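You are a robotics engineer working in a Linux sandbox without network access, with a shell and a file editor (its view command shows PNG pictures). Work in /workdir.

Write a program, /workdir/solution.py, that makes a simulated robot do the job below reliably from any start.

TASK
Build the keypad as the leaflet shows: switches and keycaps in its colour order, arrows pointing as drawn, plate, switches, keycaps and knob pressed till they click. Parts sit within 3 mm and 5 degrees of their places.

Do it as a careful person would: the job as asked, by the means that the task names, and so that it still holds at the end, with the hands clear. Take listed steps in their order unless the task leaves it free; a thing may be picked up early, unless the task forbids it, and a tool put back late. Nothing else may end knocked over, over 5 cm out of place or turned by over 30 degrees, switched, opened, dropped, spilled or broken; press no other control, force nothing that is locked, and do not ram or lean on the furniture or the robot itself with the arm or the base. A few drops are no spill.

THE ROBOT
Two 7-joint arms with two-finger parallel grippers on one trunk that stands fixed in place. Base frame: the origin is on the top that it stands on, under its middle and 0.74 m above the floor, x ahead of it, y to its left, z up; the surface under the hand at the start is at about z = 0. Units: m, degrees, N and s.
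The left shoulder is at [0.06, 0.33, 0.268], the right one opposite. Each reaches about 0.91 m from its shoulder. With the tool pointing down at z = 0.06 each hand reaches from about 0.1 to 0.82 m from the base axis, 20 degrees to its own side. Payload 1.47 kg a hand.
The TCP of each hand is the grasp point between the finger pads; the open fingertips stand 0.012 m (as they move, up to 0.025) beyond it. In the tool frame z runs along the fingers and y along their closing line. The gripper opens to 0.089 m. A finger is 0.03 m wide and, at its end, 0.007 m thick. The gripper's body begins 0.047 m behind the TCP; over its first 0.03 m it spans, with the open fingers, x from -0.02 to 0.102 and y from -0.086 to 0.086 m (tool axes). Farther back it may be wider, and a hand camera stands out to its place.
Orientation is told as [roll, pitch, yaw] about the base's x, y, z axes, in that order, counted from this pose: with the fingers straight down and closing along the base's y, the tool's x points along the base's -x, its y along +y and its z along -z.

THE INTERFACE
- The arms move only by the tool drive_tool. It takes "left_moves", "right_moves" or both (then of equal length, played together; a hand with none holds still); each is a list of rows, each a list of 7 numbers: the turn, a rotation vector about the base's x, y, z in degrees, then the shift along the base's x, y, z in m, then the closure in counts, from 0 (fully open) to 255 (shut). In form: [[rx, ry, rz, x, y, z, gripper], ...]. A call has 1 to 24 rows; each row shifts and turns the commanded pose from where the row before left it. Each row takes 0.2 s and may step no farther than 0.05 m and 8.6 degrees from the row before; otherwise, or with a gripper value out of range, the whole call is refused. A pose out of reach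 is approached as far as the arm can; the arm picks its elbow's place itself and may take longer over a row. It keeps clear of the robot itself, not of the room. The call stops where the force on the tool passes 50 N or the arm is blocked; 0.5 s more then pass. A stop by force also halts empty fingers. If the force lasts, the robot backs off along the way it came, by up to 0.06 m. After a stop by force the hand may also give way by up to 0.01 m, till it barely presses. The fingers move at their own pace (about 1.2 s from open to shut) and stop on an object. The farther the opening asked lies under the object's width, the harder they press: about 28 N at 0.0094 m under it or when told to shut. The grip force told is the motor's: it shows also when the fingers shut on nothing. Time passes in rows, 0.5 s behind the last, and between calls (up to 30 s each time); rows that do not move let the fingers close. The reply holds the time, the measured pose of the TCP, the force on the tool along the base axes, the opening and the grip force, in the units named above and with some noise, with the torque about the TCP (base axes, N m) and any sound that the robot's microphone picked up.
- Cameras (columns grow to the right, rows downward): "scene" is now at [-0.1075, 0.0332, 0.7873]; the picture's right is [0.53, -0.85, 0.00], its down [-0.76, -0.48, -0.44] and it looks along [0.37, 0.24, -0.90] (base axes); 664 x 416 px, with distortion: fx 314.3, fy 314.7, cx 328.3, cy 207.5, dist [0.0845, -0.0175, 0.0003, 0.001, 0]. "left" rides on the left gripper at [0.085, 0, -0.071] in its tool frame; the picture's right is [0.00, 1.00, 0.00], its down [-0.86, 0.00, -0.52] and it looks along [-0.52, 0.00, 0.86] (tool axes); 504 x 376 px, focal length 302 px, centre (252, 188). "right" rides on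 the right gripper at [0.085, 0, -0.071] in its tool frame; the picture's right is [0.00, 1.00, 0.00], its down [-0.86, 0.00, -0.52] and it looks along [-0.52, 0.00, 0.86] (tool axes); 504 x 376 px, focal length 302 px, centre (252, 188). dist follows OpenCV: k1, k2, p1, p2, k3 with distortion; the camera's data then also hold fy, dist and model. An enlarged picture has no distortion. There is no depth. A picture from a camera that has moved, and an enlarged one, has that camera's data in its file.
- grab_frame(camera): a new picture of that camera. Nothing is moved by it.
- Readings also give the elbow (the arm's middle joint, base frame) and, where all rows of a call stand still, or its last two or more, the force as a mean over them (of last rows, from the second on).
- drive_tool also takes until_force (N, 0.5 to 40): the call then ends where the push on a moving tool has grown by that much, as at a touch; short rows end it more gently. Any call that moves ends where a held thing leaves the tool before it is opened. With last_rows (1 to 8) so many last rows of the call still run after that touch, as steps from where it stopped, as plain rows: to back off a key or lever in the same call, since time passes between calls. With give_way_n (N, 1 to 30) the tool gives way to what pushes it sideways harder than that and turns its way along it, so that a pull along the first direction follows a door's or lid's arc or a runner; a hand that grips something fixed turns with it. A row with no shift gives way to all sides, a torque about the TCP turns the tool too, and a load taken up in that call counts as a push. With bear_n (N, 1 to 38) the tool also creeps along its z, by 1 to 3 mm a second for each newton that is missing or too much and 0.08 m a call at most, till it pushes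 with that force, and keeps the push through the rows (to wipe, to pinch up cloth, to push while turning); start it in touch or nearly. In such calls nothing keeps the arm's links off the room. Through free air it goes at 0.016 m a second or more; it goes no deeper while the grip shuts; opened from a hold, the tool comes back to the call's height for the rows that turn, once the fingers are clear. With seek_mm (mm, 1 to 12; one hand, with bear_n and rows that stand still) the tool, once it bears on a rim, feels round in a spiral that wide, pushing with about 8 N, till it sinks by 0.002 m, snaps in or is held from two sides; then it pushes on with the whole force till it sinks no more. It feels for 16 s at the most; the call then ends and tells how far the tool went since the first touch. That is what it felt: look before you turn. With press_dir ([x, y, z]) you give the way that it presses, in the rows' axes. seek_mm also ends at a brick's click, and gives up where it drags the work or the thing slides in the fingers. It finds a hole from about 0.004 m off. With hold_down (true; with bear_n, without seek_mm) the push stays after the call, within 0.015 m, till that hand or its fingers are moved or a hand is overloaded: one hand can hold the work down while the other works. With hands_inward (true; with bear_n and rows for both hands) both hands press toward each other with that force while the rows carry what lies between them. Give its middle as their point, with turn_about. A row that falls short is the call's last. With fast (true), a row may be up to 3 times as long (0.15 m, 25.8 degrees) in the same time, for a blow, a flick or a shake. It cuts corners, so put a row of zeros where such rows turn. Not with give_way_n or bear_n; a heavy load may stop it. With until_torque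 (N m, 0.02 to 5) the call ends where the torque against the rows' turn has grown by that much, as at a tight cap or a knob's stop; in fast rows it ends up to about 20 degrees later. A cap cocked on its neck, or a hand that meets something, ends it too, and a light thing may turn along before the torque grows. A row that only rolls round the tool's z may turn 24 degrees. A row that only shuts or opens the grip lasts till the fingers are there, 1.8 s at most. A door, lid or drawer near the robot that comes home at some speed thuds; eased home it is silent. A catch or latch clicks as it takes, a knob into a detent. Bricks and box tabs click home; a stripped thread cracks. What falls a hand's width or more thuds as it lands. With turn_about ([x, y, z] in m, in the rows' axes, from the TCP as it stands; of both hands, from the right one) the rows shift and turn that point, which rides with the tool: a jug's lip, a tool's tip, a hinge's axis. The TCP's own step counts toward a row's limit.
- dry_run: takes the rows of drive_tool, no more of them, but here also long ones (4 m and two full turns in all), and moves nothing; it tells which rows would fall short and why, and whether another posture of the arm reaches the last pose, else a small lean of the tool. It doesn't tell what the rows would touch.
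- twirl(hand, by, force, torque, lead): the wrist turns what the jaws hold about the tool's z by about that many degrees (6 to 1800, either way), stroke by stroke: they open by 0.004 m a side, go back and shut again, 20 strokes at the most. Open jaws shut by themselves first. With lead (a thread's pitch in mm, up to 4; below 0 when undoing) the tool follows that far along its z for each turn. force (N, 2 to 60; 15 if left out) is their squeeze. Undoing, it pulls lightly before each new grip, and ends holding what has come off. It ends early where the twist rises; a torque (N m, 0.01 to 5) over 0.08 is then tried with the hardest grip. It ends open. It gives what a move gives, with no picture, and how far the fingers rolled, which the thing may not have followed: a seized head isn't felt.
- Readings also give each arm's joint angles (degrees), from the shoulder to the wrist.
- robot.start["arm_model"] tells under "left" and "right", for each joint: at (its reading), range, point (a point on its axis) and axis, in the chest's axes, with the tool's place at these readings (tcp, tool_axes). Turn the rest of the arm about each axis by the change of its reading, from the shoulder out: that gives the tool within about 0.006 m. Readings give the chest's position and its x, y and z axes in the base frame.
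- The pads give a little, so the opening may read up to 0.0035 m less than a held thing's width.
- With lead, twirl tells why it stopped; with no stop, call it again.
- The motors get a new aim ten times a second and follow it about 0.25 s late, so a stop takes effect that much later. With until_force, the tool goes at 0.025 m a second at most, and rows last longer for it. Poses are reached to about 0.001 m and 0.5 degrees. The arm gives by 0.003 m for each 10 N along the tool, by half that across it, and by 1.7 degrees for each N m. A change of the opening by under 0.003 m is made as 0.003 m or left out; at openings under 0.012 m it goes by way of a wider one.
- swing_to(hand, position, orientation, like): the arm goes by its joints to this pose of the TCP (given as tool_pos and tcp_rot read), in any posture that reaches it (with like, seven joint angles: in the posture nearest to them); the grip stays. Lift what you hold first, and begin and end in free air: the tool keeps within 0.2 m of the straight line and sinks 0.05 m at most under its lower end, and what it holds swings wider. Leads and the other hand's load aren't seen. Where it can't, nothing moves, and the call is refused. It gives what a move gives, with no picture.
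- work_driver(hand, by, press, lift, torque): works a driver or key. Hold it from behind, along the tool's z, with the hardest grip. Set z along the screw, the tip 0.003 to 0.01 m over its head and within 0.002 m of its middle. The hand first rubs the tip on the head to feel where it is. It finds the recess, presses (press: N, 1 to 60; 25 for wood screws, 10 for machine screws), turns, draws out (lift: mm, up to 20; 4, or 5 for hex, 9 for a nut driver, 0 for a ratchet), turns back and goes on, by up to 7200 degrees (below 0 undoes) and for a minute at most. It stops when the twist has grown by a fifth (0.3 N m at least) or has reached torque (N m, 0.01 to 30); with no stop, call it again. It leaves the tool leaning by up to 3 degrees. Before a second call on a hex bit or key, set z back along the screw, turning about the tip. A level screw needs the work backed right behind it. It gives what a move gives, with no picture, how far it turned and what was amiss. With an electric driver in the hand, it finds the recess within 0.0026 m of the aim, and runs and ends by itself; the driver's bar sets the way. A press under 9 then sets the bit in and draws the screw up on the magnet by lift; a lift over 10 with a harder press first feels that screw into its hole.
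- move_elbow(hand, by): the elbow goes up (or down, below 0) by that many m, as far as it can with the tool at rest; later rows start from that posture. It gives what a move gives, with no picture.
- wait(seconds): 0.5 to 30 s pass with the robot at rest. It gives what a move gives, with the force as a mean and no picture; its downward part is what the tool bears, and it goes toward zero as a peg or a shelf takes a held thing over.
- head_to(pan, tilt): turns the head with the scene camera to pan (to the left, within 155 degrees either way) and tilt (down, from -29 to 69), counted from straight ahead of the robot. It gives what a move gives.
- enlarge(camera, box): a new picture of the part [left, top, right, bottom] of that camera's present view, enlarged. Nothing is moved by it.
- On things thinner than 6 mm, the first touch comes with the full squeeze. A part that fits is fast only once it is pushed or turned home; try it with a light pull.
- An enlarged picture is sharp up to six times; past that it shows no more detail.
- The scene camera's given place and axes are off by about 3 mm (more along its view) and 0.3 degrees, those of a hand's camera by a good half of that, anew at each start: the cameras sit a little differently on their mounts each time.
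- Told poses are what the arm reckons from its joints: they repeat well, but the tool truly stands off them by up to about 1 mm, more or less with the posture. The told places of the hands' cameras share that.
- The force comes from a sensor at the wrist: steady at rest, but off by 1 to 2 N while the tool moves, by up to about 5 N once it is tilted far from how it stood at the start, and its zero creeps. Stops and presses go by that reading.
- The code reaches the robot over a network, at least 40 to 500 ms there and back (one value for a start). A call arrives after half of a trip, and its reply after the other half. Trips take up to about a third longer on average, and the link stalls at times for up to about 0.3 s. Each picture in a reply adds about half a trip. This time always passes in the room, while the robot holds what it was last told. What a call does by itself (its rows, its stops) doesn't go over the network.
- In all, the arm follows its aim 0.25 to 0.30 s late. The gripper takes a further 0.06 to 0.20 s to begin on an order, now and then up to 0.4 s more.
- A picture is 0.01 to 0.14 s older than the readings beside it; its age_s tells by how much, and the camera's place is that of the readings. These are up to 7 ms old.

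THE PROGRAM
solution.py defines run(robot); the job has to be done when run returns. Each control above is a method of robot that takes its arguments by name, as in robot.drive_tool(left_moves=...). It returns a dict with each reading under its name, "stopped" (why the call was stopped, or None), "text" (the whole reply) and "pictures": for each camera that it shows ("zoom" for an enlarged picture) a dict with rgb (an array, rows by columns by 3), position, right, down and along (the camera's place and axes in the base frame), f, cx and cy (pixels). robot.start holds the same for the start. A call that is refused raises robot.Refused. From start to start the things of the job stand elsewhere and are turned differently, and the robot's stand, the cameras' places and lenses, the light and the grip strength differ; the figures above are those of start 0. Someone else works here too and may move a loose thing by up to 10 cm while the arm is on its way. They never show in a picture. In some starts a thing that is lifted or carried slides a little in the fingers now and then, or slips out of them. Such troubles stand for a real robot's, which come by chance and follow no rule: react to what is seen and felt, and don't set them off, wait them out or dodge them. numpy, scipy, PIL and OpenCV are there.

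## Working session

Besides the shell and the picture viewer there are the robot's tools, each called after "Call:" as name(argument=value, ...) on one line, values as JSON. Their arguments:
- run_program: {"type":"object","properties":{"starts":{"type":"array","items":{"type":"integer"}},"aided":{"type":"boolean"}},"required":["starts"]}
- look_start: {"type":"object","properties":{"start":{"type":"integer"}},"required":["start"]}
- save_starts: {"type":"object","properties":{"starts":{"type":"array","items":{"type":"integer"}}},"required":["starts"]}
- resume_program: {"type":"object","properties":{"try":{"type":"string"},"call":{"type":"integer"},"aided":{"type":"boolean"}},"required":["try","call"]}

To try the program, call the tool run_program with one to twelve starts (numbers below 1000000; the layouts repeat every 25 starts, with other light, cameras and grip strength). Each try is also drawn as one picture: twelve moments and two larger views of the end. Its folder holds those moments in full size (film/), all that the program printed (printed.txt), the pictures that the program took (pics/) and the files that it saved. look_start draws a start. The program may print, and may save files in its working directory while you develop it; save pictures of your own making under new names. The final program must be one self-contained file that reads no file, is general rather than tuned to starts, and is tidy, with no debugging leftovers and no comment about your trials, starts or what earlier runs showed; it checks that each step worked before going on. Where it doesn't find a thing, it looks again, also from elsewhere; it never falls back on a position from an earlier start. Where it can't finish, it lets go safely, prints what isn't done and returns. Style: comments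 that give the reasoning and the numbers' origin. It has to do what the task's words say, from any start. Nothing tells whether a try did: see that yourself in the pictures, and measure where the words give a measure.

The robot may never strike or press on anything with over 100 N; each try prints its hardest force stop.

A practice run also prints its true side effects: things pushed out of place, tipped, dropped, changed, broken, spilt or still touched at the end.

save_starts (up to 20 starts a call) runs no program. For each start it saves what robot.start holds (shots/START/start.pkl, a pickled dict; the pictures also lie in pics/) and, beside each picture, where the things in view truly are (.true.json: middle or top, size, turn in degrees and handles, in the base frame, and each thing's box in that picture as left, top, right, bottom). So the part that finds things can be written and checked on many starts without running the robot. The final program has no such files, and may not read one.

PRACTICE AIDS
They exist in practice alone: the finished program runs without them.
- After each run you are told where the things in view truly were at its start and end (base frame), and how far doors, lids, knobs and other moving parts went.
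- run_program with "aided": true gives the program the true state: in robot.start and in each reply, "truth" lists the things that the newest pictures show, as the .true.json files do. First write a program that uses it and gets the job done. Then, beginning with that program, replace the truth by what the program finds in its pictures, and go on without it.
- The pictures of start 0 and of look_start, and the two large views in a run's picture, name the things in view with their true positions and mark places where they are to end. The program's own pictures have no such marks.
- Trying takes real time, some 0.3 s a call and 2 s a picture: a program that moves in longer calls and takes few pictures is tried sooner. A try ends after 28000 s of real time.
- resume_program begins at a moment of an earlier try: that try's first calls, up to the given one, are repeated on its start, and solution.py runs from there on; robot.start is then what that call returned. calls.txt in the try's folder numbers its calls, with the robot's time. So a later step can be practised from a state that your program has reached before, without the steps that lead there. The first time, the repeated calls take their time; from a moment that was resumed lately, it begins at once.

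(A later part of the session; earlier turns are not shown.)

```bash
cd /workdir && cat src/f_sight.py src/g_room.py
```

```text
# ---------------------------------------------------------------------------
# Finding things by colour on a grid over the table, and telling them by shape
# ---------------------------------------------------------------------------

CELL = 1.5 * MM
GRID = np.stack(np.meshgrid(np.arange(-0.06, 0.66, CELL), np.arange(-0.3, 0.64, CELL), indexing="ij"), -1)
WORK_PLACE = np.array([0.27, 0.14])  # the middle of the stretch of table that the left hand reaches well
TABLE = np.array([1.13, 1.0, 0.79])  # the table top's colour when the plate and the holders are neutral grey

# Ranges of hue, chroma and brightness (the table has 1). Glare adds white, which changes neither hue nor chroma.
COLOURS = {
    "table": ((20, 60), (0.13, 0.48), (0.45, 1.7)),
    "grey": (None, (-1, 0.13), (0.65, 9)),
    "black": (None, (-1, 0.08), (-1, 0.55)),
    "red": ((-14, 9), (0.25, 9), (0, 9)),
    "blue": ((-152, -120), (0.23, 9), (0, 9)),
    "brown": ((7, 29), (0.06, 0.42), (0.1, 0.72)),
    "yellow": ((38, 60), (0.45, 9), (0, 9)),
    "green": ((90, 150), (0.09, 9), (0, 9)),
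    "orange": ((9, 30), (0.4, 9), (0, 9)),
    "purple": ((-117, -60), (0.08, 9), (0, 9)),
    "teal": ((162, 198), (0.13, 9), (0, 9)),
    "label": ((5, 30), (0.5, 9), (0, 9)),
    "gold": ((32, 60), (0.43, 9), (0, 9)),
}


def likeness(rgb, colour):
    """From 0 to 1: how well white-balanced pixels match one of the colours."""
    a, b = rgb[..., 0] - (rgb[..., 1] + rgb[..., 2]) / 2, 0.866 * (rgb[..., 1] - rgb[..., 2])
    hues, chromas, brightnesses = COLOURS[colour]
    tests = [(np.hypot(a, b), chromas, 0.06), (rgb.mean(-1), brightnesses, 0.15)]
    if hues:
        tests.append((np.mean(hues) + wrap(np.degrees(np.arctan2(b, a)) - np.mean(hues)), hues, 8))
    return np.prod([np.clip(np.minimum(v - low, high - v) / soft + 0.5, 0, 1) for v, (low, high), soft in tests], 0)


def cell_of(points):
    index = np.rint((np.asarray(points)[..., :2] - GRID[0, 0]) / CELL).astype(int)
    return tuple(np.moveaxis(np.clip(index, 0, np.array(GRID.shape[:2]) - 1), -1, 0))


def disc(radius):
    return cv2.getStructuringElement(cv2.MORPH_ELLIPSE, (2 * round(radius / CELL) + 1,) * 2)


def patches(mask, width):
    """What is left of a mask where a square of that width fits into it."""
    return ndimage.maximum_filter(ndimage.minimum_filter(mask, round(width / CELL) | 1), round(width / CELL) | 1)


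class Overview:
    """Several views from above, white-balanced on the table top and redrawn on the grid."""

    def __init__(self, views):
        self.views, self.balance = views, []
        middle = (np.abs(GRID - (0.26, 0.15)) < (0.14, 0.25)).all(-1)
        for view in views:
            rgb, seen = view.colours(np.dstack([GRID, np.zeros(GRID.shape[:2])]))
            warmth = (rgb[..., 0] - rgb[..., 2]) / (rgb.sum(-1) + 3)
            table = rgb[seen & middle & (warmth > 0.03) & (warmth < 0.2)]
            self.balance.append(np.float32(TABLE / np.median(table if len(table) else rgb[seen], 0)))
        self.gains = np.median(self.balance, 0)
        self.top = self.layers(np.zeros(GRID.shape[:2]))
        self.seen = np.any([seen for _, seen in self.top], 0)
        self.bare = self.best("table") > 0.5
        self.leaflets = self.find_leaflets()

    def layers(self, heights):
        """For each view: the colours at those heights over the grid, and which cells it shows."""
        drawn = [view.colours(np.dstack([GRID, heights])) for view in self.views]
        return [(rgb * gains, seen) for (rgb, seen), gains in zip(drawn, self.balance)]

    def best(self, colour):
        """A cell has a colour if any view shows it so: in the others something may stand in the way."""
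        return np.max([likeness(rgb, colour) * seen for rgb, seen in self.top], 0)

    def find_leaflets(self):
        """Heights of the leaflets, which stand at the back and lean away by 30 degrees from a long straight foot."""
        foot = np.zeros(GRID.shape[:2], bool)
        for rgb, seen in self.top:
            # Paper has half as much blue again as the table top, in any light.
            blue = np.where(seen, ndimage.uniform_filter(rgb[..., 2], 3), np.nan)
            foot |= (np.roll(blue, -4, 0) > np.maximum(0.7, 1.25 * np.roll(blue, 4, 0))) & np.roll(self.bare, 4, 0)
        foot &= np.abs(GRID[..., 0] - 0.47) < 0.11
        heights = np.zeros(GRID.shape[:2], np.float32)
        for _ in range(2):
            row = ndimage.uniform_filter1d(foot.sum(1).astype(float), 7).argmax()
            along = ndimage.maximum_filter1d(patches(foot[row - 3:row + 4].any(0), 0.012), 15)
            along = patches(along, 0.05)
            edge = GRID[foot & along & (np.abs(GRID[..., 0] - GRID[row, 0, 0]) < 0.018)]
            if len(edge) < 100:
                break
            near = np.ones(len(edge), bool)
            for width in (0.012, 0.008, 0.007):
                line = np.polyfit(edge[near, 1], edge[near, 0], 1)
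                near = np.abs(edge[:, 0] - np.polyval(line, edge[:, 1])) < width
            # The lower edge stands a little off the table, so the paper seems to begin up to 4 mm too far back.
            behind = GRID[..., 0] - np.polyval(line, GRID[..., 1]) + 4 * MM
            heights = np.maximum(heights, np.clip(behind * math.tan(math.radians(60)), 0, 0.27) * along)
            # The next job's leaflet stands to the right of this one.
            foot[:, max(0, along.argmax() - 20):] = False
        return heights

    def patches_like(self, part, heights):
        """For each cell: how well a patch of a small part's size has its colour while the surroundings have not."""
        layers = self.layers(heights)
        like, black = (np.array([likeness(rgb, colour) * seen for rgb, seen in layers]) for colour in (part.colour, "black"))
        if part.kind == "switch":
            # Upside down, it shows little more than its black base.
            like = np.maximum(like, 0.6 * black * cv2.dilate(cv2.blur(like.max(0), (3, 3)), disc(0.008)))
        like = np.float32(like.sum(0) / np.maximum(np.sum([seen for _, seen in layers], 0), 1))
        offsets = np.abs(np.arange(-14, 15)) * CELL
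        outside = np.maximum.outer(offsets, offsets) - part.size[0] / 2
        inner, outer = outside < -MM, (outside > 3 * MM) & (outside < 8 * MM)
        yield 0, cv2.filter2D(like, -1, inner / inner.sum() - outer / outer.sum())

    def edges_like(self, part):
        """For each yaw and cell: how well the edges in the view from nearest above run like those of a long part."""
        field, nearest = np.zeros(GRID.shape[:2], np.complex64), np.full(GRID.shape[:2], np.inf)
        for view, (rgb, seen) in zip(self.views, self.layers(np.full(GRID.shape[:2], 0.015))):
            # Doubling the gradient's angle makes steps up and steps down count alike.
            doubled = ((cv2.Sobel(rgb, -1, 0, 1) + 1j * cv2.Sobel(rgb, -1, 1, 0)) ** 2).sum(2)
            distance = np.where(ndimage.minimum_filter(seen, 5), np.linalg.norm(GRID - view.eye[:2], axis=-1), np.inf)
            field = np.where(distance < nearest, doubled / (np.abs(doubled) + 0.3), field)
            nearest = np.minimum(nearest, distance)
        points, along, weight, _ = part.shape.samples(np.array([0, 0, 0.4]), CELL)
        reach = round(np.hypot(*part.size[:2]) / 2 / CELL) + 1
        for yaw in range(0, part.symmetry, 4):
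            R, kernel = turn((0, 0, yaw))[:2], np.zeros((2 * reach + 1,) * 2, np.complex64)
            np.add.at(kernel, tuple(np.rint(R @ points.T / CELL).astype(int) + reach), -weight * ((1, 1j) @ R @ along.T) ** 2)
            yield yaw, sum(cv2.filter2D(np.float32(f(field)), -1, f(kernel) / weight.sum()) for f in (np.real, np.imag))

    def candidates(self, part, scores, count):
        """The places and yaws with the best scores. Near to where the part was last known, less will do."""
        score, yaws = np.zeros((2, *GRID.shape[:2]))
        for yaw, other in scores:
            score, yaws = np.maximum(score, other), np.where(other > score, yaw, yaws)
        if part.lost is not None:
            score *= 1 + 2 * np.exp(-np.sum((GRID - part.lost) ** 2, -1) / 0.15 ** 2)
        # The leaflet shows pictures of the parts, and the shelves behind it hold packs of many colours.
        score[(self.leaflets > 0.02) | (np.linalg.norm(GRID - WORK_PLACE, axis=-1) > 0.47)] = 0
        found = []
        while len(found) < count and score.max() > 0.12:
            cell = np.unravel_index(score.argmax(), score.shape)
            found.append(flat(*GRID[cell], 0, yaws[cell]))
            score[np.linalg.norm(GRID - GRID[cell], axis=-1) < min(part.size[1], 0.025)] = 0
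        return found


def search(view, shape, guesses, firm, prior=None, bonus=lambda T: 0):
    """The best fit that starts from one of the guesses; all are tried roughly on a coarse picture first."""
    def merit(found):
        # Most things lie flat, and a tilt gives the fit more freedom to cling to the wrong edges.
        return found[1] - 0.002 * min(tilt_of(found[0]), 25) + bonus(found[0])

    coarse = view.reduced(max(1, round(view.scale(guesses[0][:3, 3]) * MM / 3.2)))
    fits = sorted((fit(coarse, shape, T, firm, (12, 8, 5), prior) for T in guesses), key=merit)
    fits = [fit(coarse, shape, T, firm, (6, 4, 3), prior)[0] for T, _ in fits[-8 - len(fits) // 25:]]
    return max((fit(view, shape, T, firm, (6, 4, 3), prior) for T in fits), key=merit)


def shifted(T, distance):
    """T, and T moved sideways in six directions."""
    return [T] + [pose(distance * turn((0, 0, angle))[0]) @ T for angle in range(0, 360, 60)]


def turned(part, T, rotation):
    """Pose T after a turn (rotation vector in the part's own axes) about the part's middle."""
    return T @ pose(part.middle, turn(rotation)) @ pose(-part.middle)


def slid(view, part, T, direction, distance):
    """Pose T moved along the line of sight, which the picture tells least well, by distance in that direction."""
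    sight = apply(T, part.middle) - view.eye
    return pose(sight * distance / (sight @ direction)) @ T


def lying_at(part, places, tilts, azimuths, yaws):
    """Poses of the part with its middle at one of the places, turned by a yaw and then tipped in some direction."""
    return [T @ pose(rotation=turn(tilt * turn((0, 0, azimuth))[0]) @ turn((0, 0, yaw))) @ pose(-part.middle)
            for T, tilt, azimuth, yaw in product(places, tilts, azimuths, yaws)]


class Silhouette:
    """Where a view shows a small part's colour, and the black of a switch's base, within 28 mm of a point."""

    def __init__(self, view, part, gains, point):
        sight = point - view.eye
        axes = Rotation.align_vectors([sight], [view.T[:3, 2]])[0].as_matrix() @ view.T[:3, :3]
        redrawn = dict(rgb=np.zeros((112, 112)), f=np.linalg.norm(sight) / (0.5 * MM), cx=56, cy=56)
        self.part, self.point, self.view = part, point, View(redrawn, pose(view.eye, axes))
        rgb, seen = view.colours(view.eye + self.view.rays(np.dstack(np.meshgrid(range(112), range(112)))))
        rgb, self.seen = cv2.blur(rgb, (3, 3)) * gains, np.float32(seen)[..., None]
        self.like = np.float32(np.dstack([likeness(rgb, colour) for colour in (part.colour, "black")])) * self.seen

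    def painted(self, T):
        """The same two layers as the part at T would show them."""
        masks, height = np.zeros_like(self.like), apply(inverse(T), self.view.eye)[2]
        for solid in sorted(self.part.shape.solids, key=lambda solid: -abs(solid.high[0, 2] + solid.low[0, 2] - 2 * height)):
            black = self.part.kind == "switch" and solid.high[0, 2] < 5.5 * MM
            hull = cv2.convexHull(np.int32(np.rint(self.view.project(apply(T, solid.corners)))))
            cv2.fillConvexPoly(masks, hull, (0, 1) if black else (1, 0))
        return masks

    def shares(self, masks):
        """How much of each layer has its colour in the view; at least half of it has to be in sight."""
        return (masks * self.like).sum((0, 1)) / ((masks * self.seen).sum((0, 1)).clip(masks.sum((0, 1)) / 2) + 1)

    def agreement(self, T):
        """Up to 1 if the part at T covers just what has its colours; 0 or less within a larger thing of its colour."""
        masks = self.painted(T)
        area = masks.sum() + 1
        coloured = max(0.5, masks[..., 0].sum() / area)
        around = cv2.dilate(masks.max(2), np.ones((17, 17))) - cv2.dilate(masks.max(2), np.ones((3, 3)))
        return self.shares(masks) @ (coloured, 1 - coloured) - np.sum(around * self.like[..., 0]) / area

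    def supports(self, T):
        return self.shares(self.painted(T))[0] > 0.2 and self.agreement(T) > 0.15

    def guesses(self, tilts, count):
        """The poses with those tilts that cover the colours best, each slid to its best place within 12 mm."""
        part, found = self.part, []
        azimuths, yaws = (range(0, 360, 15), range(0, min(part.symmetry, 90), 30)) if any(tilts) else ([0], range(0, 90, 10))
        for azimuth, yaw in product(azimuths, yaws):
            for T in lying_at(part, [flat(*self.point, azimuth)], tilts, [0], [yaw]):
                template = self.painted(T)[24:88, 24:88] * np.float32((1, 0.6))
                _, score, _, shift = cv2.minMaxLoc(cv2.matchTemplate(self.like - 0.3 * self.seen, template, cv2.TM_CCORR))
                found.append((score, pose(self.view.T[:3, :2] @ np.subtract(shift, 24) * 0.5 * MM) @ T))
        return [T for _, T in sorted(found, key=lambda entry: -entry[0])[:count]]


def recognise_small(view, silhouette, last):
    """The pose and the quality of a small part's best fit, however it lies; last is a hint."""
    def best(guesses, firm):
        return search(view, part.shape, guesses, firm, None, lambda T: 0.4 * silhouette.agreement(T))

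    def merit(found):
        # A tumbled part is rare, so it has to fit clearly better.
        return found[1] + 0.4 * silhouette.agreement(found[0]) - np.interp(-found[0][2, 2], (-1, -0.99, -0.7), (0, 0.03, 0.06))

    part, upright = silhouette.part, silhouette.guesses([0], 9)
    if silhouette.like[..., 0].sum() < 30 or max(map(silhouette.agreement, upright)) < -0.1:
        return upright[0], 0.0
    fits = [best([T for U in upright for T in shifted(U, 2 * MM)[::2]], (10, 10, 2, 1.5, 1.5, 20))]
    if last is not None:
        fits.append(best(shifted(last, 2.5 * MM), (8, 8, 3, 5, 5, 8)))
    if max(fits, key=merit)[1] < 0.88:
        fits += [best(silhouette.guesses(tilts, 30), (4, 4, 3, 12, 12, 15)) for tilts in ((15, 30), (45, 62, 80, 98), (115, 135, 155, 178))]
    found = max(fits, key=merit)
    # The outline doesn't tell where a keycap's arrow points, nor which way up the knob is: the arrow and the bore do.
    rotations = {"cap": [(0, 0, yaw) for yaw in range(0, 360, 90)], "knob": [(0, 0, 0), (180, 0, 0)]}.get(part.kind)
    if rotations:
        fits = [fit(view, part.shape, turned(part, found[0], rotation), (3, 3, 2, 3, 3, 3), (8, 5, 3, 3)) for rotation in rotations]
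        found = max(fits, key=lambda other: other[1] - 0.03 * other[0][2, 2])
    return found


def recognise_long(view, part, place, last):
    """The pose and the quality of a long part's best fit with its middle near place; last is a hint."""
    near, yaws = shifted(place, 2.5 * MM) + shifted(place, 6 * MM)[1:], range(0, part.symmetry, 180)
    # Each stage is tried if the fit so far is under its first number, and wins if it is better by the second.
    stages = ((0.75, 0, near, [0], [0], 1.5), (0.85, 0.03, near[:1], (8, 20), range(0, 360, 45), 8),
              (0.78, 0.03, near[7:], (12, 25, 38), range(0, 360, 45), 10))
    found = (place, 0.0) if last is None else search(view, part.shape, shifted(last, 2.5 * MM), (8, 8, 3, 5, 5, 8))
    for enough, margin, places, tilts, azimuths, firm in stages:
        if found[1] < enough:
            other = search(view, part.shape, lying_at(part, places, tilts, azimuths, yaws), (10, 10, 6, firm, firm, 20))
            found = other if other[1] >= found[1] + margin else found
    return found


# ---------------------------------------------------------------------------
# Room for the hand: a map of heights, and the ways to take hold of a part
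# ---------------------------------------------------------------------------

HOLDER_TOP = 6 * MM
PLATE_TOP = 21 * MM
TIP_POINTS = 48  # so many of the hand's points come first, and lie on the fingertips


def stamp(heights, shape, T):
    """Raise the map to the top of each of the shape's solids."""
    for solid in shape.solids:
        corners = apply(T, solid.corners)
        cover = np.zeros(heights.shape, np.uint8)
        cv2.fillConvexPoly(cover, cv2.convexHull(np.int32(np.stack(cell_of(corners)[::-1], 1))), 1)
        np.maximum(heights, corners[:, 2].max(), out=heights, where=cover > 0)


def fixed_heights(overview, parts, base):
    """Heights of the holders, on which parts may lie, and of all that is no part of the kit."""
    near, on_table = np.zeros((2, *GRID.shape[:2]), np.float32)
    for part in parts:
        stamp(near, part.shape, part.T)
        if not part.small:
            underside = apply(part.T, part_points(part))
            on_table[cell_of(underside[underside[:, 2] < 4 * MM])] = 1
    near, on_table = (cv2.dilate(mask, disc(0.009)) > 0 for mask in (near, on_table))
    grey = overview.best("grey") > 0.5
    # What is broad and isn't the table top or a part on it is a holder. Anything else, like the tray, is at most 3 cm high.
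    covered = ~overview.bare & overview.seen
    holders = np.float32(HOLDER_TOP * patches(covered & ~on_table, 0.04))
    heights = holders.copy()
    heights[patches(covered & ~grey & ~near, 0.014)] = 0.03
    # The arm's flange, the margin that the robot keeps from it, the arm's column, and the foot of the camera mast.
    for centre, radius, top in ((base, 0.063, 0.009), (base, 0.059, 0.02), (base, 0.048, 0.2), ((0, 0), 0.055, 0.2)):
        heights[np.linalg.norm(GRID - centre, axis=-1) < radius] = top
    return holders, np.maximum(heights, overview.leaflets).astype(np.float32)


def hand_points(closed, opened):
    """Points on the hand in the tool frame, with the fingers anywhere between two openings."""
    tip, points = tip_reach(closed) / MM, []
    for back in (0, 7, 14, 21, 28, 35, 45, 55):
        outer = opened / MM / 2 + np.interp(back, (0, 20, 35, 55), (8, 11, 20, 42))
        across = np.linspace(closed / MM / 2, outer, 4) if back == 0 else (outer,) if back < 30 else (outer, outer - 12, 0)
        points += [(x, side * y, tip - back) for x in np.linspace(-15, 15, 6) for y in across for side in (1, -1)]
    points += [(x, y, z) for x in (60, 85, 106) for y in (-26, 0, 26) for z in (-44, -110)]
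    return np.vstack([np.array(points) * MM] + [ring(100, z, sides=12) for z in (-70, -140, -220, -300)])


def part_points(part):
    """Points on the underside of a part."""
    x, y = (np.linspace(-size / 2, size / 2, round(size / 0.008) + 1) for size in part.size[:2])
    return np.stack(np.meshgrid(x, y, [0.0]), -1).reshape(-1, 3)


class Obstacles:
    """The fixed things and some parts, with three margins: wide, narrow, and one at which the fingers may graze them."""

    def __init__(self, fixed, parts):
        self.heights = fixed.copy()
        for part in parts:
            stamp(self.heights, part.shape, part.T)
        self.limits = dict(wide=cv2.dilate(self.heights, disc(4.5 * MM)) + MM,
                           narrow=cv2.dilate(self.heights, disc(1.5 * MM)) + MM, grazing=self.heights - MM)

    def clear(self, poses, points, margin="wide"):
        """For each pose: whether all points stay above everything."""
        placed = points @ np.swapaxes(poses[..., :3, :3], -1, -2) + poses[..., None, :3, 3]
        return np.all(placed[..., 2] > self.limits[margin][cell_of(placed)], -1)


# width: between the gripped faces. seat: height of its underside in the built keypad. entry: the height at which it
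# first meets the keypad on its way down. fine: (x, height) of the fingertips with which it can be built in; the
# fingers are 30 wide and the keys 19 apart, so they stand off toward the end of the row that is still empty.
# faces: (x, width, length, lower and upper end) of where it can be held for merely moving it. All in mm.
Kind = namedtuple("Kind", "width seat entry fine faces")
KINDS = {
    "case": Kind(50, 0, 0, (), [(x, 50, 28, 1.2, 15) for x in (0, -25, 25, -48, 48)]),
    "board": Kind(9, 11.7, 15, ((32, 5),), ((40, 9, 0, 3.5, 10), (40, 6, 0, 10, 19))),
    "plate": Kind(50, 16, 32, [(x, z) for z in (-1.5, 1.3) for x in (0, -20, 20)], [(x, 50, 28, 0, 5) for x in (0, -25, 25)]),
    "switch": Kind(14.5, 16, 21, ((5, 6.3), (5, 7.3)), ((0, 14.5, 13, 1.2, 11.6),)),
    "cap": Kind(18.2, 27.6, 31.2, ((6.5, 1.3), (6.5, 4)), ((0, 18.2, 15, 0, 11.2),)),
    "knob": Kind(20, 23, 32, ((0, 3), (0, 7.3), (7, 3), (7, 7.3)), ((0, 20, 0, 0, 15),)),
}
LEANS = (-29, 45)  # with the fingertips on the table: beyond these the camera or the wrist comes down on things

# tool: its pose in the part's frame. askew: how far the closing fingers will turn the part. width and opening in m.
Grasp = namedtuple("Grasp", "tool askew width opening fine cost")


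def seat_of(part):
    return pose((part.x * MM, 0, KINDS[part.kind].seat * MM))


def assembly(parts):
    """The shape of the case with these parts in it. The plate covers the board and most of the case."""
    covered = any(part.kind == "plate" for part in parts)
    shape = Shape().add(case_shape(), np.eye(4), 0.2 if covered else 1)
    for part in parts:
        shape.add(part.shape, seat_of(part), {"board": 0 if covered else 0.5, "plate": 1}.get(part.kind, 0.5))
    return shape


def gripping(x, height, yaw, width):
    """The pose in a part's frame of the upright tool with its fingertips at that x and height (mm)."""
    return tool_pose(x * MM, 0, height * MM + tip_reach(width * MM), yaw)


def opening_for(part, width, askew=0):
    """Leaves 4 mm on each side of a small part and 5.5 mm on a long one, whose ends are known less well."""
    return round(width * (math.cos(math.radians(askew)) + abs(math.sin(math.radians(askew)))) + (8 if part.small else 11)) * MM


def fine_grasps(part):
    """Upright grasps that close across the row, with the camera at either end."""
    kind = KINDS[part.kind]
    return [Grasp(gripping(x, height, yaw, kind.width), 0, kind.width * MM, opening_for(part, kind.width), True, 0.7 * rank)
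            for rank, (x, height) in enumerate(kind.fine) for yaw in (0, 180)]


def rough_grasps(part):
    """All grasps that hold the part, as it lies, well enough to carry it and to set it down more upright."""
    grasps = []
    for x, width, length, low, high in KINDS[part.kind].faces:
        middle = np.array([x, 0, (low + high) / 2])
        face = np.stack(np.meshgrid(np.linspace(-0.5, 0.5, 5) * length, [0], np.linspace(-0.45, 0.45, 10) * (high - low)), -1).reshape(-1, 3)
        askews = (0, -15, 15, -28, 28, -41, 41) if part.small and length else (0,)
        for yaw in range(0, 360, 15 if not length else 90 if part.small else 180):
            up = part.T[2, :3] @ turn((0, 0, yaw))
            if abs(up[1]) > 0.55:
                continue
            for slant in (0, -10, 10, -19, 19, -27, 27, 36, 45):
                lean = wrap(math.degrees(math.atan2(up[0], up[2])) + slant)
                if abs(lean) > 30 and not part.small:
                    continue
                axes = tool_pose(0, 0, 0, 0, lean)[:3, :3]
                # Set down, the part is still tilted by what the hand can't make up.
                rest = np.clip(lean, *LEANS)
                resting = tool_pose(0, 0, 0, 0, rest)[:3, :3] @ axes.T
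                foot = (face @ resting.T)[:, 2].min() - 1.2
                for offset, depth in product((0, -3, 3, -6, 6, -10, 10, -14, 14), np.arange(-6, 9, 1.2)):
                    tips = axes @ (offset, 0, depth)
                    corners = tips + np.outer((-15, 15), axes[:, 0])
                    # The pads are 28 wide and end 1.5 mm before the tips. The board's wider parts begin below each face.
                    local = (face - tips) @ axes
                    share = np.mean((np.abs(local[:, 0]) < 14) & (local[:, 2] < -1.5))
                    if share < 0.22 or (part.kind == "board" and corners[:, 2].min() < (low - high) / 2 + 0.6):
                        continue
                    fall = max(0, foot - (corners @ resting.T)[:, 2].min())
                    cost = 6 + 1 / share + abs(slant) / 15 + abs(offset) / 15 + abs(x) / 30 * bool(length)
                    cost += abs(lean - rest) / 4 + fall / 2
                    tool = pose(middle * MM, turn((0, 0, yaw))) @ pose(tips * MM, axes) @ pose((0, 0, -tip_reach(width * MM)))
                    grasps += [Grasp(tool, askew, width * MM, opening_for(part, width, askew), False, cost + abs(askew) / 9)
                               for askew in askews]
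    return grasps


def stances(part, T, grasp):
    """The poses that the part at T may be said to have in the grasp: turned by its symmetry, or by the closing fingers."""
    if grasp.fine:
        return [T @ flat(0, 0, 0, yaw) for yaw in range(0, 360, part.symmetry)]
    middle = apply(T, part.middle)
    return [flat(*middle, grasp.askew) @ pose(-middle) @ T]
```

```bash
cd /workdir && sed -n 1,360p src/h_job.py
```

```text
# ---------------------------------------------------------------------------
# The job
# ---------------------------------------------------------------------------

# Where the camera looks straight down from 0.4 m (x, y, yaw of the tool). The first three cover the work place.
LOOKOUTS = ((0.31, 0.37, -90), (0.31, 0.28, 90), (0.30, 0.03, 90))
MORE_LOOKOUTS = ((0.18, 0.10, 120), (0.25, -0.10, 0), (0.24, 0.50, -110), (0.40, 0.45, 180))
HOVER = 0.045  # clears every loose part, and what slips out of the fingers doesn't fall far
BACK = pose((0, 0, -HOVER))
ATTEMPTS = 14


class Setback(Exception):
    """A step didn't work out; the job goes on from what is then seen."""


class Builder:
    """Builds the keypad with the left hand. The case stands for the keypad, and its shape grows with each step."""

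    def __init__(self, robot):
        self.hand = Hand(robot, "left")
        self.parts = kit()
        self.keypad = self.parts[0]
        self.built = []
        self.oriented = False
        self.unheard = []  # a part for each press that gave no click
        self.held = None  # (part, grasp, the part's pose in the tool frame)
        self.hold = 0.0  # the opening at which it is held
        self.holders = np.zeros(GRID.shape[:2], np.float32)
        self.fixed = self.holders + 0.03
        self.gains = None

    # -- moving ---------------------------------------------------------------

    def lying(self):
        """The things that lie on the table, as far as they have been found."""
        held = self.held and self.held[0]
        return [part for part in self.parts if part.T is not None and part is not held and part not in self.built]

    def obstacles(self, *ignored):
        return Obstacles(self.fixed, [part for part in self.lying() if part not in ignored])

    def route(self, goal, then=(), lifts=(0, 0.05, 0.14)):
        """Poses that lead clear of everything to goal, from where the arm can go on to the poses in then."""
        hand, start, obstacles = self.hand, self.hand.aim, self.obstacles()
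        points = hand_points(hand.opening, max(hand.opening, 0.03))
        if self.held:
            points = np.vstack([points, apply(self.held[2], part_points(self.held[0]))])
        asked = 0
        for lift, radius in product(lifts, (None, 0.3, 0.23)):
            level = max(start[2, 3], goal[2, 3]) + lift
            ends = [raised(T, level - T[2, 3]) for T in (start, goal)] if lift else [start, goal]
            # At a middling radius the upright hand turns freely, clear of both its own base and the leaflet.
            vias = [flat(*hand.base, z, bearing) @ tool_pose(radius, 0, 0, twist)
                    for _, bearing, z, twist in hand.polar(np.array(ends))] if radius else []
            stops = [start, ends[0], *vias, ends[1], goal]
            poses = [T for A, B in zip(stops, stops[1:]) if A is not B for T in hand.arc(A, B)]
            between = np.array(poses[1:-1]).reshape(-1, 4, 4)
            if obstacles.clear(between, points).all() and hand.reaches(between[1:]).all():
                if hand.can_follow(poses + list(then)):
                    return poses
                asked += 1
                if asked == 3:
                    break
        return None

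    def follow(self, poses, **options):
        if not self.hand.move(*poses, **options):
            raise Setback("the arm was stopped on its way")

    def go(self, goals, then=lambda goal: ()):
        """Go to the first of the goals that can be reached, on a low way if there is one."""
        for lifts, choice in zip(((0, 0.05), (0.14,)), tee(goals)):
            for goal in choice:
                poses = self.route(goal, then(goal), lifts)
                if poses:
                    self.follow(poses, step=0.04)
                    return goal
        raise Setback("the arm finds no way")

    def straighten_arm(self):
        """Reset the arm's posture in free air if it has drifted far."""
        hand = self.hand
        if abs(hand.joints[2]) > 45 and not self.held:
            _, bearing, _, twist = hand.polar(hand.aim)
            self.go([flat(*hand.base, 0.17, bearing) @ tool_pose(0.25, 0, 0, np.clip(twist, 60, 300))])
            hand.upright_elbow()

    def viewpoints(self, point, distance, yaws, leans=(0,)):
        """Free tool poses from which the camera looks at the point."""
        poses = np.array([tool_pose(0, 0, 0, yaw, lean) for lean in leans for yaw in yaws])
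        cameras = poses @ self.hand.mount
        poses[:, :3, 3] = point - distance * cameras[:, :3, 2] - cameras[:, :3, 3]
        return poses[self.hand.reaches(poses) & self.obstacles().clear(poses, hand_points(0, FULL_OPENING))]

    # -- looking --------------------------------------------------------------

    def past_load(self, view, margin=1.5 * MM):
        """Note in a view what the held part hides."""
        if self.held:
            view.blockers += [(solid.moved(self.hand.T @ self.held[2]), margin) for solid in self.held[0].shape.solids]
        return view

    def survey(self, wanted):
        """Look over the table from above; if one of the wanted parts is still missing, look from more places."""
        hand, before = self.hand, self.keypad.T
        sought = [part for part in self.parts if part not in self.built]
        stands, views = [], []
        for lookouts in (LOOKOUTS, MORE_LOOKOUTS):
            for x, y, yaw in lookouts:
                poses = self.viewpoints(np.array([x, y, 0]), 0.4, (yaw,), (31,))
                if not any(map(self.route, poses)):
                    continue
                stands.append(self.go(poses))
                if self.gains is None and hand.opening > 0.088:
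                    hand.calibrate()
                views.append(hand.picture())
            if not views:
                raise Setback("the hand gets to no place to look from")
            overview = Overview(views)
            if self.gains is None:
                self.gains = overview.gains
                self.holders, self.fixed = fixed_heights(overview, [], hand.base)
            self.identify(sought, overview, stands)
            self.holders, self.fixed = fixed_heights(overview, self.lying(), hand.base)
            if all(part.T is not None for part in wanted):
                break
        # Only the plate's holes tell the keypad's ends apart from above.
        if len(self.built) < 2 and (before is None or not is_near(before, self.keypad.T, 8, 8)):
            self.oriented = False
        for part in wanted:
            if part.T is None:
                raise Setback(f"the {part.name} is nowhere to be seen")

    def identify(self, parts, overview, stands):
        """Go through the candidates of each part that isn't where it was, and enlarge them from where they are seen best."""
        # A part that fell may lie on the keypad, and then shows at another place in each view.
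        grounds = [self.holders, self.holders.copy()]
        if self.keypad.T is not None:
            stamp(grounds[1], Shape().add(case_shape(), np.eye(4)), self.keypad.T)
            grounds[1][grounds[1] > 0.01] = PLATE_TOP if len(self.built) > 1 else CASE_TOP * MM
        layers = [overview.layers(ground + 7 * MM) for ground in grounds]
        candidates, best = {}, {}
        for part in parts:
            level = part is not self.keypad
            lists = [overview.candidates(part, colour, layers[level], 4 if part.small else 3)
                     for colour in ([part.colour] if part.small else [part.colour, "not table"])]
            places = [raised(T, grounds[level][cell_of(T[:3, 3])] + part.middle[2])
                      for T in chain(*zip_longest(*lists[::-1 if self.built else 1])) if T is not None]
            if part.T is None or not any(np.linalg.norm((apply(part.T, part.middle) - T[:3, 3])[:2]) < 0.008 and
                                         (part.small or abs(wrap(yaw_of(T) - yaw_of(part.T), 180)) < 8) for T in places):
                candidates[part] = places
        while candidates := {part: places for part, places in candidates.items() if places}:
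            jobs = []
            for part, places in candidates.items():
                outline = apply(places[0], rect(*(part.size[:2] / MM + 8), 0))
                sight = [view.colours(outline[None])[1].sum() - np.linalg.norm((view.eye - places[0][:3, 3])[:2])
                         for view in overview.views]
                jobs.append((np.argmax(sight), part, places.pop(0), outline))
            for index, part, place, outline in sorted(jobs, key=lambda job: -job[0]):
                if part.small and any(other.small and other is not part and not candidates.get(other) and
                                      np.linalg.norm((apply(other.T, other.middle) - place[:3, 3])[:2]) < 0.007 for other in self.lying()):
                    continue
                if not is_near(self.hand.aim, stands[index], 20, 5):
                    self.go([stands[index]])
                view = self.hand.look(outline, 1.1)
                best[part] = max(best.get(part, 0), self.examine(part, view, place, None, 3 * MM, best.get(part, 0)))
                # A middling fit may be a stripe or a shadow of that colour, so the other candidates get their turn.
                if best[part] > 0.76:
                    candidates[part] = []

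    def examine(self, part, view, place, last, doubt, rival=0):
        """Take the part's best fit near place as its pose if it beats the rival's quality; returns its own, else 0."""
        if part.small:
            place = pose(centred(view, part, self.gains, place[:3, 3]))
            if not has_colour(view, part, self.gains, place @ pose(-part.middle)):
                return 0
        T, quality = recognise(view, part, place, last)
        return quality if quality > rival and self.accept(part, view, T, quality, doubt) else 0

    def accept(self, part, view, T, quality, doubt):
        """Check a fit, and rest it on what it lies on if its height is off by no more than doubt."""
        # It takes less to believe that a thing is still where it was.
        least = 0.52 if part.T is not None and is_near(T, part.T, 3, 3) else 0.6 if part.small else 0.68
        if quality < least or (part.small and not has_colour(view, part, self.gains, T)):
            return False
        if tilt_of(T) < (4 if part.small else 2) and T[2, 2] > 0:
            T = flat(*apply(T, part.middle), yaw_of(T)) @ pose(-part.middle)
        lowest = min(T[2, 3], apply(T, part.shape.corners())[:, 2].min())
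        error = min((ground - lowest for ground in (0, HOLDER_TOP, PLATE_TOP)), key=abs)
        part.T = slid(view, part, T, (0, 0, 1), error) if abs(error) < doubt else T
        return True

    def refine(self, part):
        """Look closely at a part from where the hand is; False if it isn't about where it was."""
        view = self.past_load(self.hand.look(apply(part.T, part.shape.corners()), 2 if part.small else 1.15))
        if part is not self.keypad or tilt_of(part.T) > 0.1:
            return self.examine(part, view, flat(*apply(part.T, part.middle), yaw_of(part.T)), part.T, 1.7 * MM)
        # The keypad stands level. Its row fits nearly as well one key further on, so that is tried as well.
        guesses = shifted(part.T, 2.5 * MM) + [part.T @ pose((x * MM, 0, 0)) for x in (-19, -6, 6, 19)]
        # Past the plate in the hand too little of it is seen to tell its yaw anew.
        yaw = 0.1 if self.held and self.held[0].kind == "plate" else 8
        return self.accept(part, view, *search(view, part.shape, guesses, (8, 8, 0.3, 0.1, 0.1, yaw)), 1.7 * MM)

    def relocate(self, part):
        if not self.refine(part):
            part.T = None
            raise Setback(f"the {part.name} has moved")

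    def look_in_hand(self):
        """Measure how the held part sits between the fingers; False if it can't be made out."""
        part, grasp, inside = self.held
        view = self.hand.look(apply(self.hand.T @ inside, part.shape.corners()), 1.5 if part.small else 1.1)
        tool, nominal = self.hand.T, inverse(grasp.tool)
        guesses = [tool @ pose((x * MM, 0, z * MM)) @ inside for x, z in ((0, 0), (-2, 0), (2, 0), (0, 2), (0, -2), (0, 4), (0, 6))]
        # The pads set the yaw of a small square part more exactly than the picture does.
        yaw = 0.05 if part.kind in ("switch", "cap") and abs(self.hand.opening - grasp.width) < 1.5 * MM else 4
        expected = tool @ inside @ flat(0, 0, 0, -yaw_of(grasp.tool @ inside) if yaw < 1 and grasp.fine else 0)
        T, quality = search(view, part.shape, guesses, (3, 3, 2, 3, 3, yaw), expected)
        if quality < 0.55:
            return False
        # The picture tells the direction to the part well, but its distance only to 0.7 mm. That is weighed against
        # where it was gripped: to 0.45 mm across the pads and, since parts slide downward, to 1.2 mm along them.
        sight = apply(T, part.middle) - view.eye
        sight /= np.linalg.norm(sight)
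        spread = np.array([0.45, 1, 1.2])
        offset = (apply(inverse(tool) @ T, part.middle) - apply(nominal, part.middle)) / spread
        along = sight @ tool[:3, :3] / spread
        T = pose(-sight * np.clip(offset @ along / (along @ along + 0.7 ** -2), -2.5 * MM, 2.5 * MM)) @ T
        self.held = part, grasp, inverse(tool) @ T
        return True

    # -- taking and putting down ----------------------------------------------

    def seat(self, part, keypad=None):
        return (self.keypad.T if keypad is None else keypad) @ seat_of(part)

    def remaining(self):
        return [part for part in self.parts[1:] if part not in self.built]

    def usable(self, part, keypad, obstacles=None):
        """The fine grasps with which the hand can put the part into a keypad at that pose."""
        obstacles = obstacles or self.obstacles(part, self.keypad)
        goals = [(grasp, self.seat(part, keypad) @ grasp.tool) for grasp in fine_grasps(part)]
        return [grasp for grasp, goal in goals if self.hand.reaches(goal) and self.hand.polar(goal)[0] > 0.195
                and obstacles.clear(goal, hand_points(grasp.width, grasp.opening))]

    def grasps(self, part, T, grasps, obstacles):
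        """Of the grasps, those that have room with the part at T, best first, each with the part's pose in it."""
        hand, groups, found = self.hand, {}, []
        for grasp in grasps:
            groups.setdefault((grasp.width, grasp.opening, grasp.askew, grasp.fine), []).append(grasp)
        for key, group in groups.items():
            pairs = list(product(group, stances(part, T, group[0])))
            goals, points = np.array([U @ grasp.tool for grasp, U in pairs]), hand_points(*key[:2])
            free = np.flatnonzero(hand.reaches(goals) & (goals[:, 2, 2] < -0.69))
            for some in (points[:TIP_POINTS], points):
                free = free[obstacles.clear(goals[free], some, "narrow" if group[0].fine else "grazing")]
            goals = goals[free]
            radius, _, _, twist = hand.polar(goals @ WRIST).T
            costs = 2.5 * ~obstacles.clear(goals, points) + 12 * ~obstacles.clear(goals, points, "narrow")
            costs += np.clip(0.21 - radius, 0, 1) * 150 + np.clip(np.abs(twist - 180) - 130, 0, 90) / 15
            # Of grasps that are equally good, the one that the hand is nearest to.
            costs += np.abs(twist - hand.polar(hand.aim @ WRIST)[3]) / 200 + np.linalg.norm(goals[:, :2, 3] - hand.aim[:2, 3], axis=1) * 20
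            found += [(cost + pairs[i][0].cost, *pairs[i]) for cost, i in zip(costs, free)]
        # One grasp for each attitude of the hand is enough: if the arm can't do it, it can't do the others.
        best = {}
        for _, grasp, U in sorted(found, key=lambda entry: entry[0]):
            best.setdefault(tuple(np.rint(1000 * (U @ grasp.tool)[:3, :2].ravel())), (grasp, U))
        return list(best.values())

    def choose(self, part, fine):
        """The best grasp that the arm can get to, with the part's pose in it and the way there; None if there is none."""
        obstacles = self.obstacles(part)
        for grasps in (lambda: fine, lambda: rough_grasps(part)):
            for grasp, T in self.grasps(part, part.T, grasps(), obstacles)[:10]:
                poses = self.route(T @ grasp.tool @ BACK, [T @ grasp.tool])
                if poses:
                    return grasp, T, poses
        return None

    def reach_for(self, part, fine):
        """Hover over the part with open fingers, after a close look; returns the grasp and the part's pose in it."""
        hand = self.hand
        for looks in range(3):
            choice = self.choose(part, fine)
            if choice:
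                grasp, T, poses = choice
                arrived = looks > 1 or (looks and is_near(hand.aim, poses[-1], 12, 10))
                hand.set_opening(grasp.opening)
                self.follow(poses, step=0.04)
                if arrived:
                    return grasp, T
                hand.grip(grasp.opening)
            elif looks:
                return None, None
            else:
                self.go(self.viewpoints(part.T[:3, 3], 0.2, range(0, 360, 30), (0, -20, 25))[:12])
            self.relocate(part)
            for other in self.neighbours(part, 0.025):
                if other.small and not looks:
                    self.refine(other)

    def neighbours(self, part, distance):
        """The things that lie beside a part, within that distance of it, nearest first."""
        outline = apply(part.T, part_points(part))[:, None, :2]
        gaps = {other: np.linalg.norm(outline - apply(other.T, part_points(other))[:, :2], axis=-1).min()
                for other in self.lying() if other is not part and (other.small or part.T[2, 3] < other.T[2, 3] + 0.015)}
        return sorted((other for other in gaps if gaps[other] < distance), key=gaps.get)

    def take(self, part, fine=()):
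        """Pick the part up, with one of the fine grasps if possible; False if the fingers have no room."""
        hand = self.hand
        grasp, T = self.reach_for(part, fine)
        if grasp is None:
            return False
        goal = T @ grasp.tool
        if hand.lower(goal, 4):
            short = hand.T[2, 3] - goal[2, 3]
            if short > 1.5 * MM:
                self.note_touch()
                raise Setback(f"a finger met something beside the {part.name}")
            hand.rise(0.7 * MM)
        hand.grip(0)
        error = abs(hand.opening - grasp.width)
        if error > (9 * MM if part.small else 3.5 * MM):
            hand.grip(grasp.opening)
            raise Setback(f"the fingers missed the {part.name}")
        self.held, self.hold = (part, grasp, inverse(hand.T) @ T), hand.opening
        if error > 2 * MM:
            self.distrust_grasp()
        self.follow([goal @ BACK])
        self.check_hold()
        return True

    def note_touch(self):
        """Something unseen stands under the fingers or their load: keep off that spot from now on."""
        points = hand_points(self.hand.opening, self.hand.opening)[:TIP_POINTS]
        if self.held:
            points = np.vstack([points, apply(self.held[2], part_points(self.held[0]))])
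        points = apply(self.hand.T, points)
        np.maximum.at(self.fixed, cell_of(points), points[:, 2].min())

    def distrust_grasp(self):
        """From now on the held part is only good for being put down and taken anew."""
        part, grasp, inside = self.held
        self.held = part, grasp._replace(fine=False), inside

    def check_hold(self):
        if self.hand.opening < self.hold - 2 * MM:
            self.distrust_grasp()
            raise Setback(f"the {self.held[0].name} slips in the fingers")

    def let_go(self):
        part, grasp, inside = self.held
        part.T, self.held = self.hand.T @ inside, None
        self.hand.grip(self.hand.opening + 6 * MM)
```

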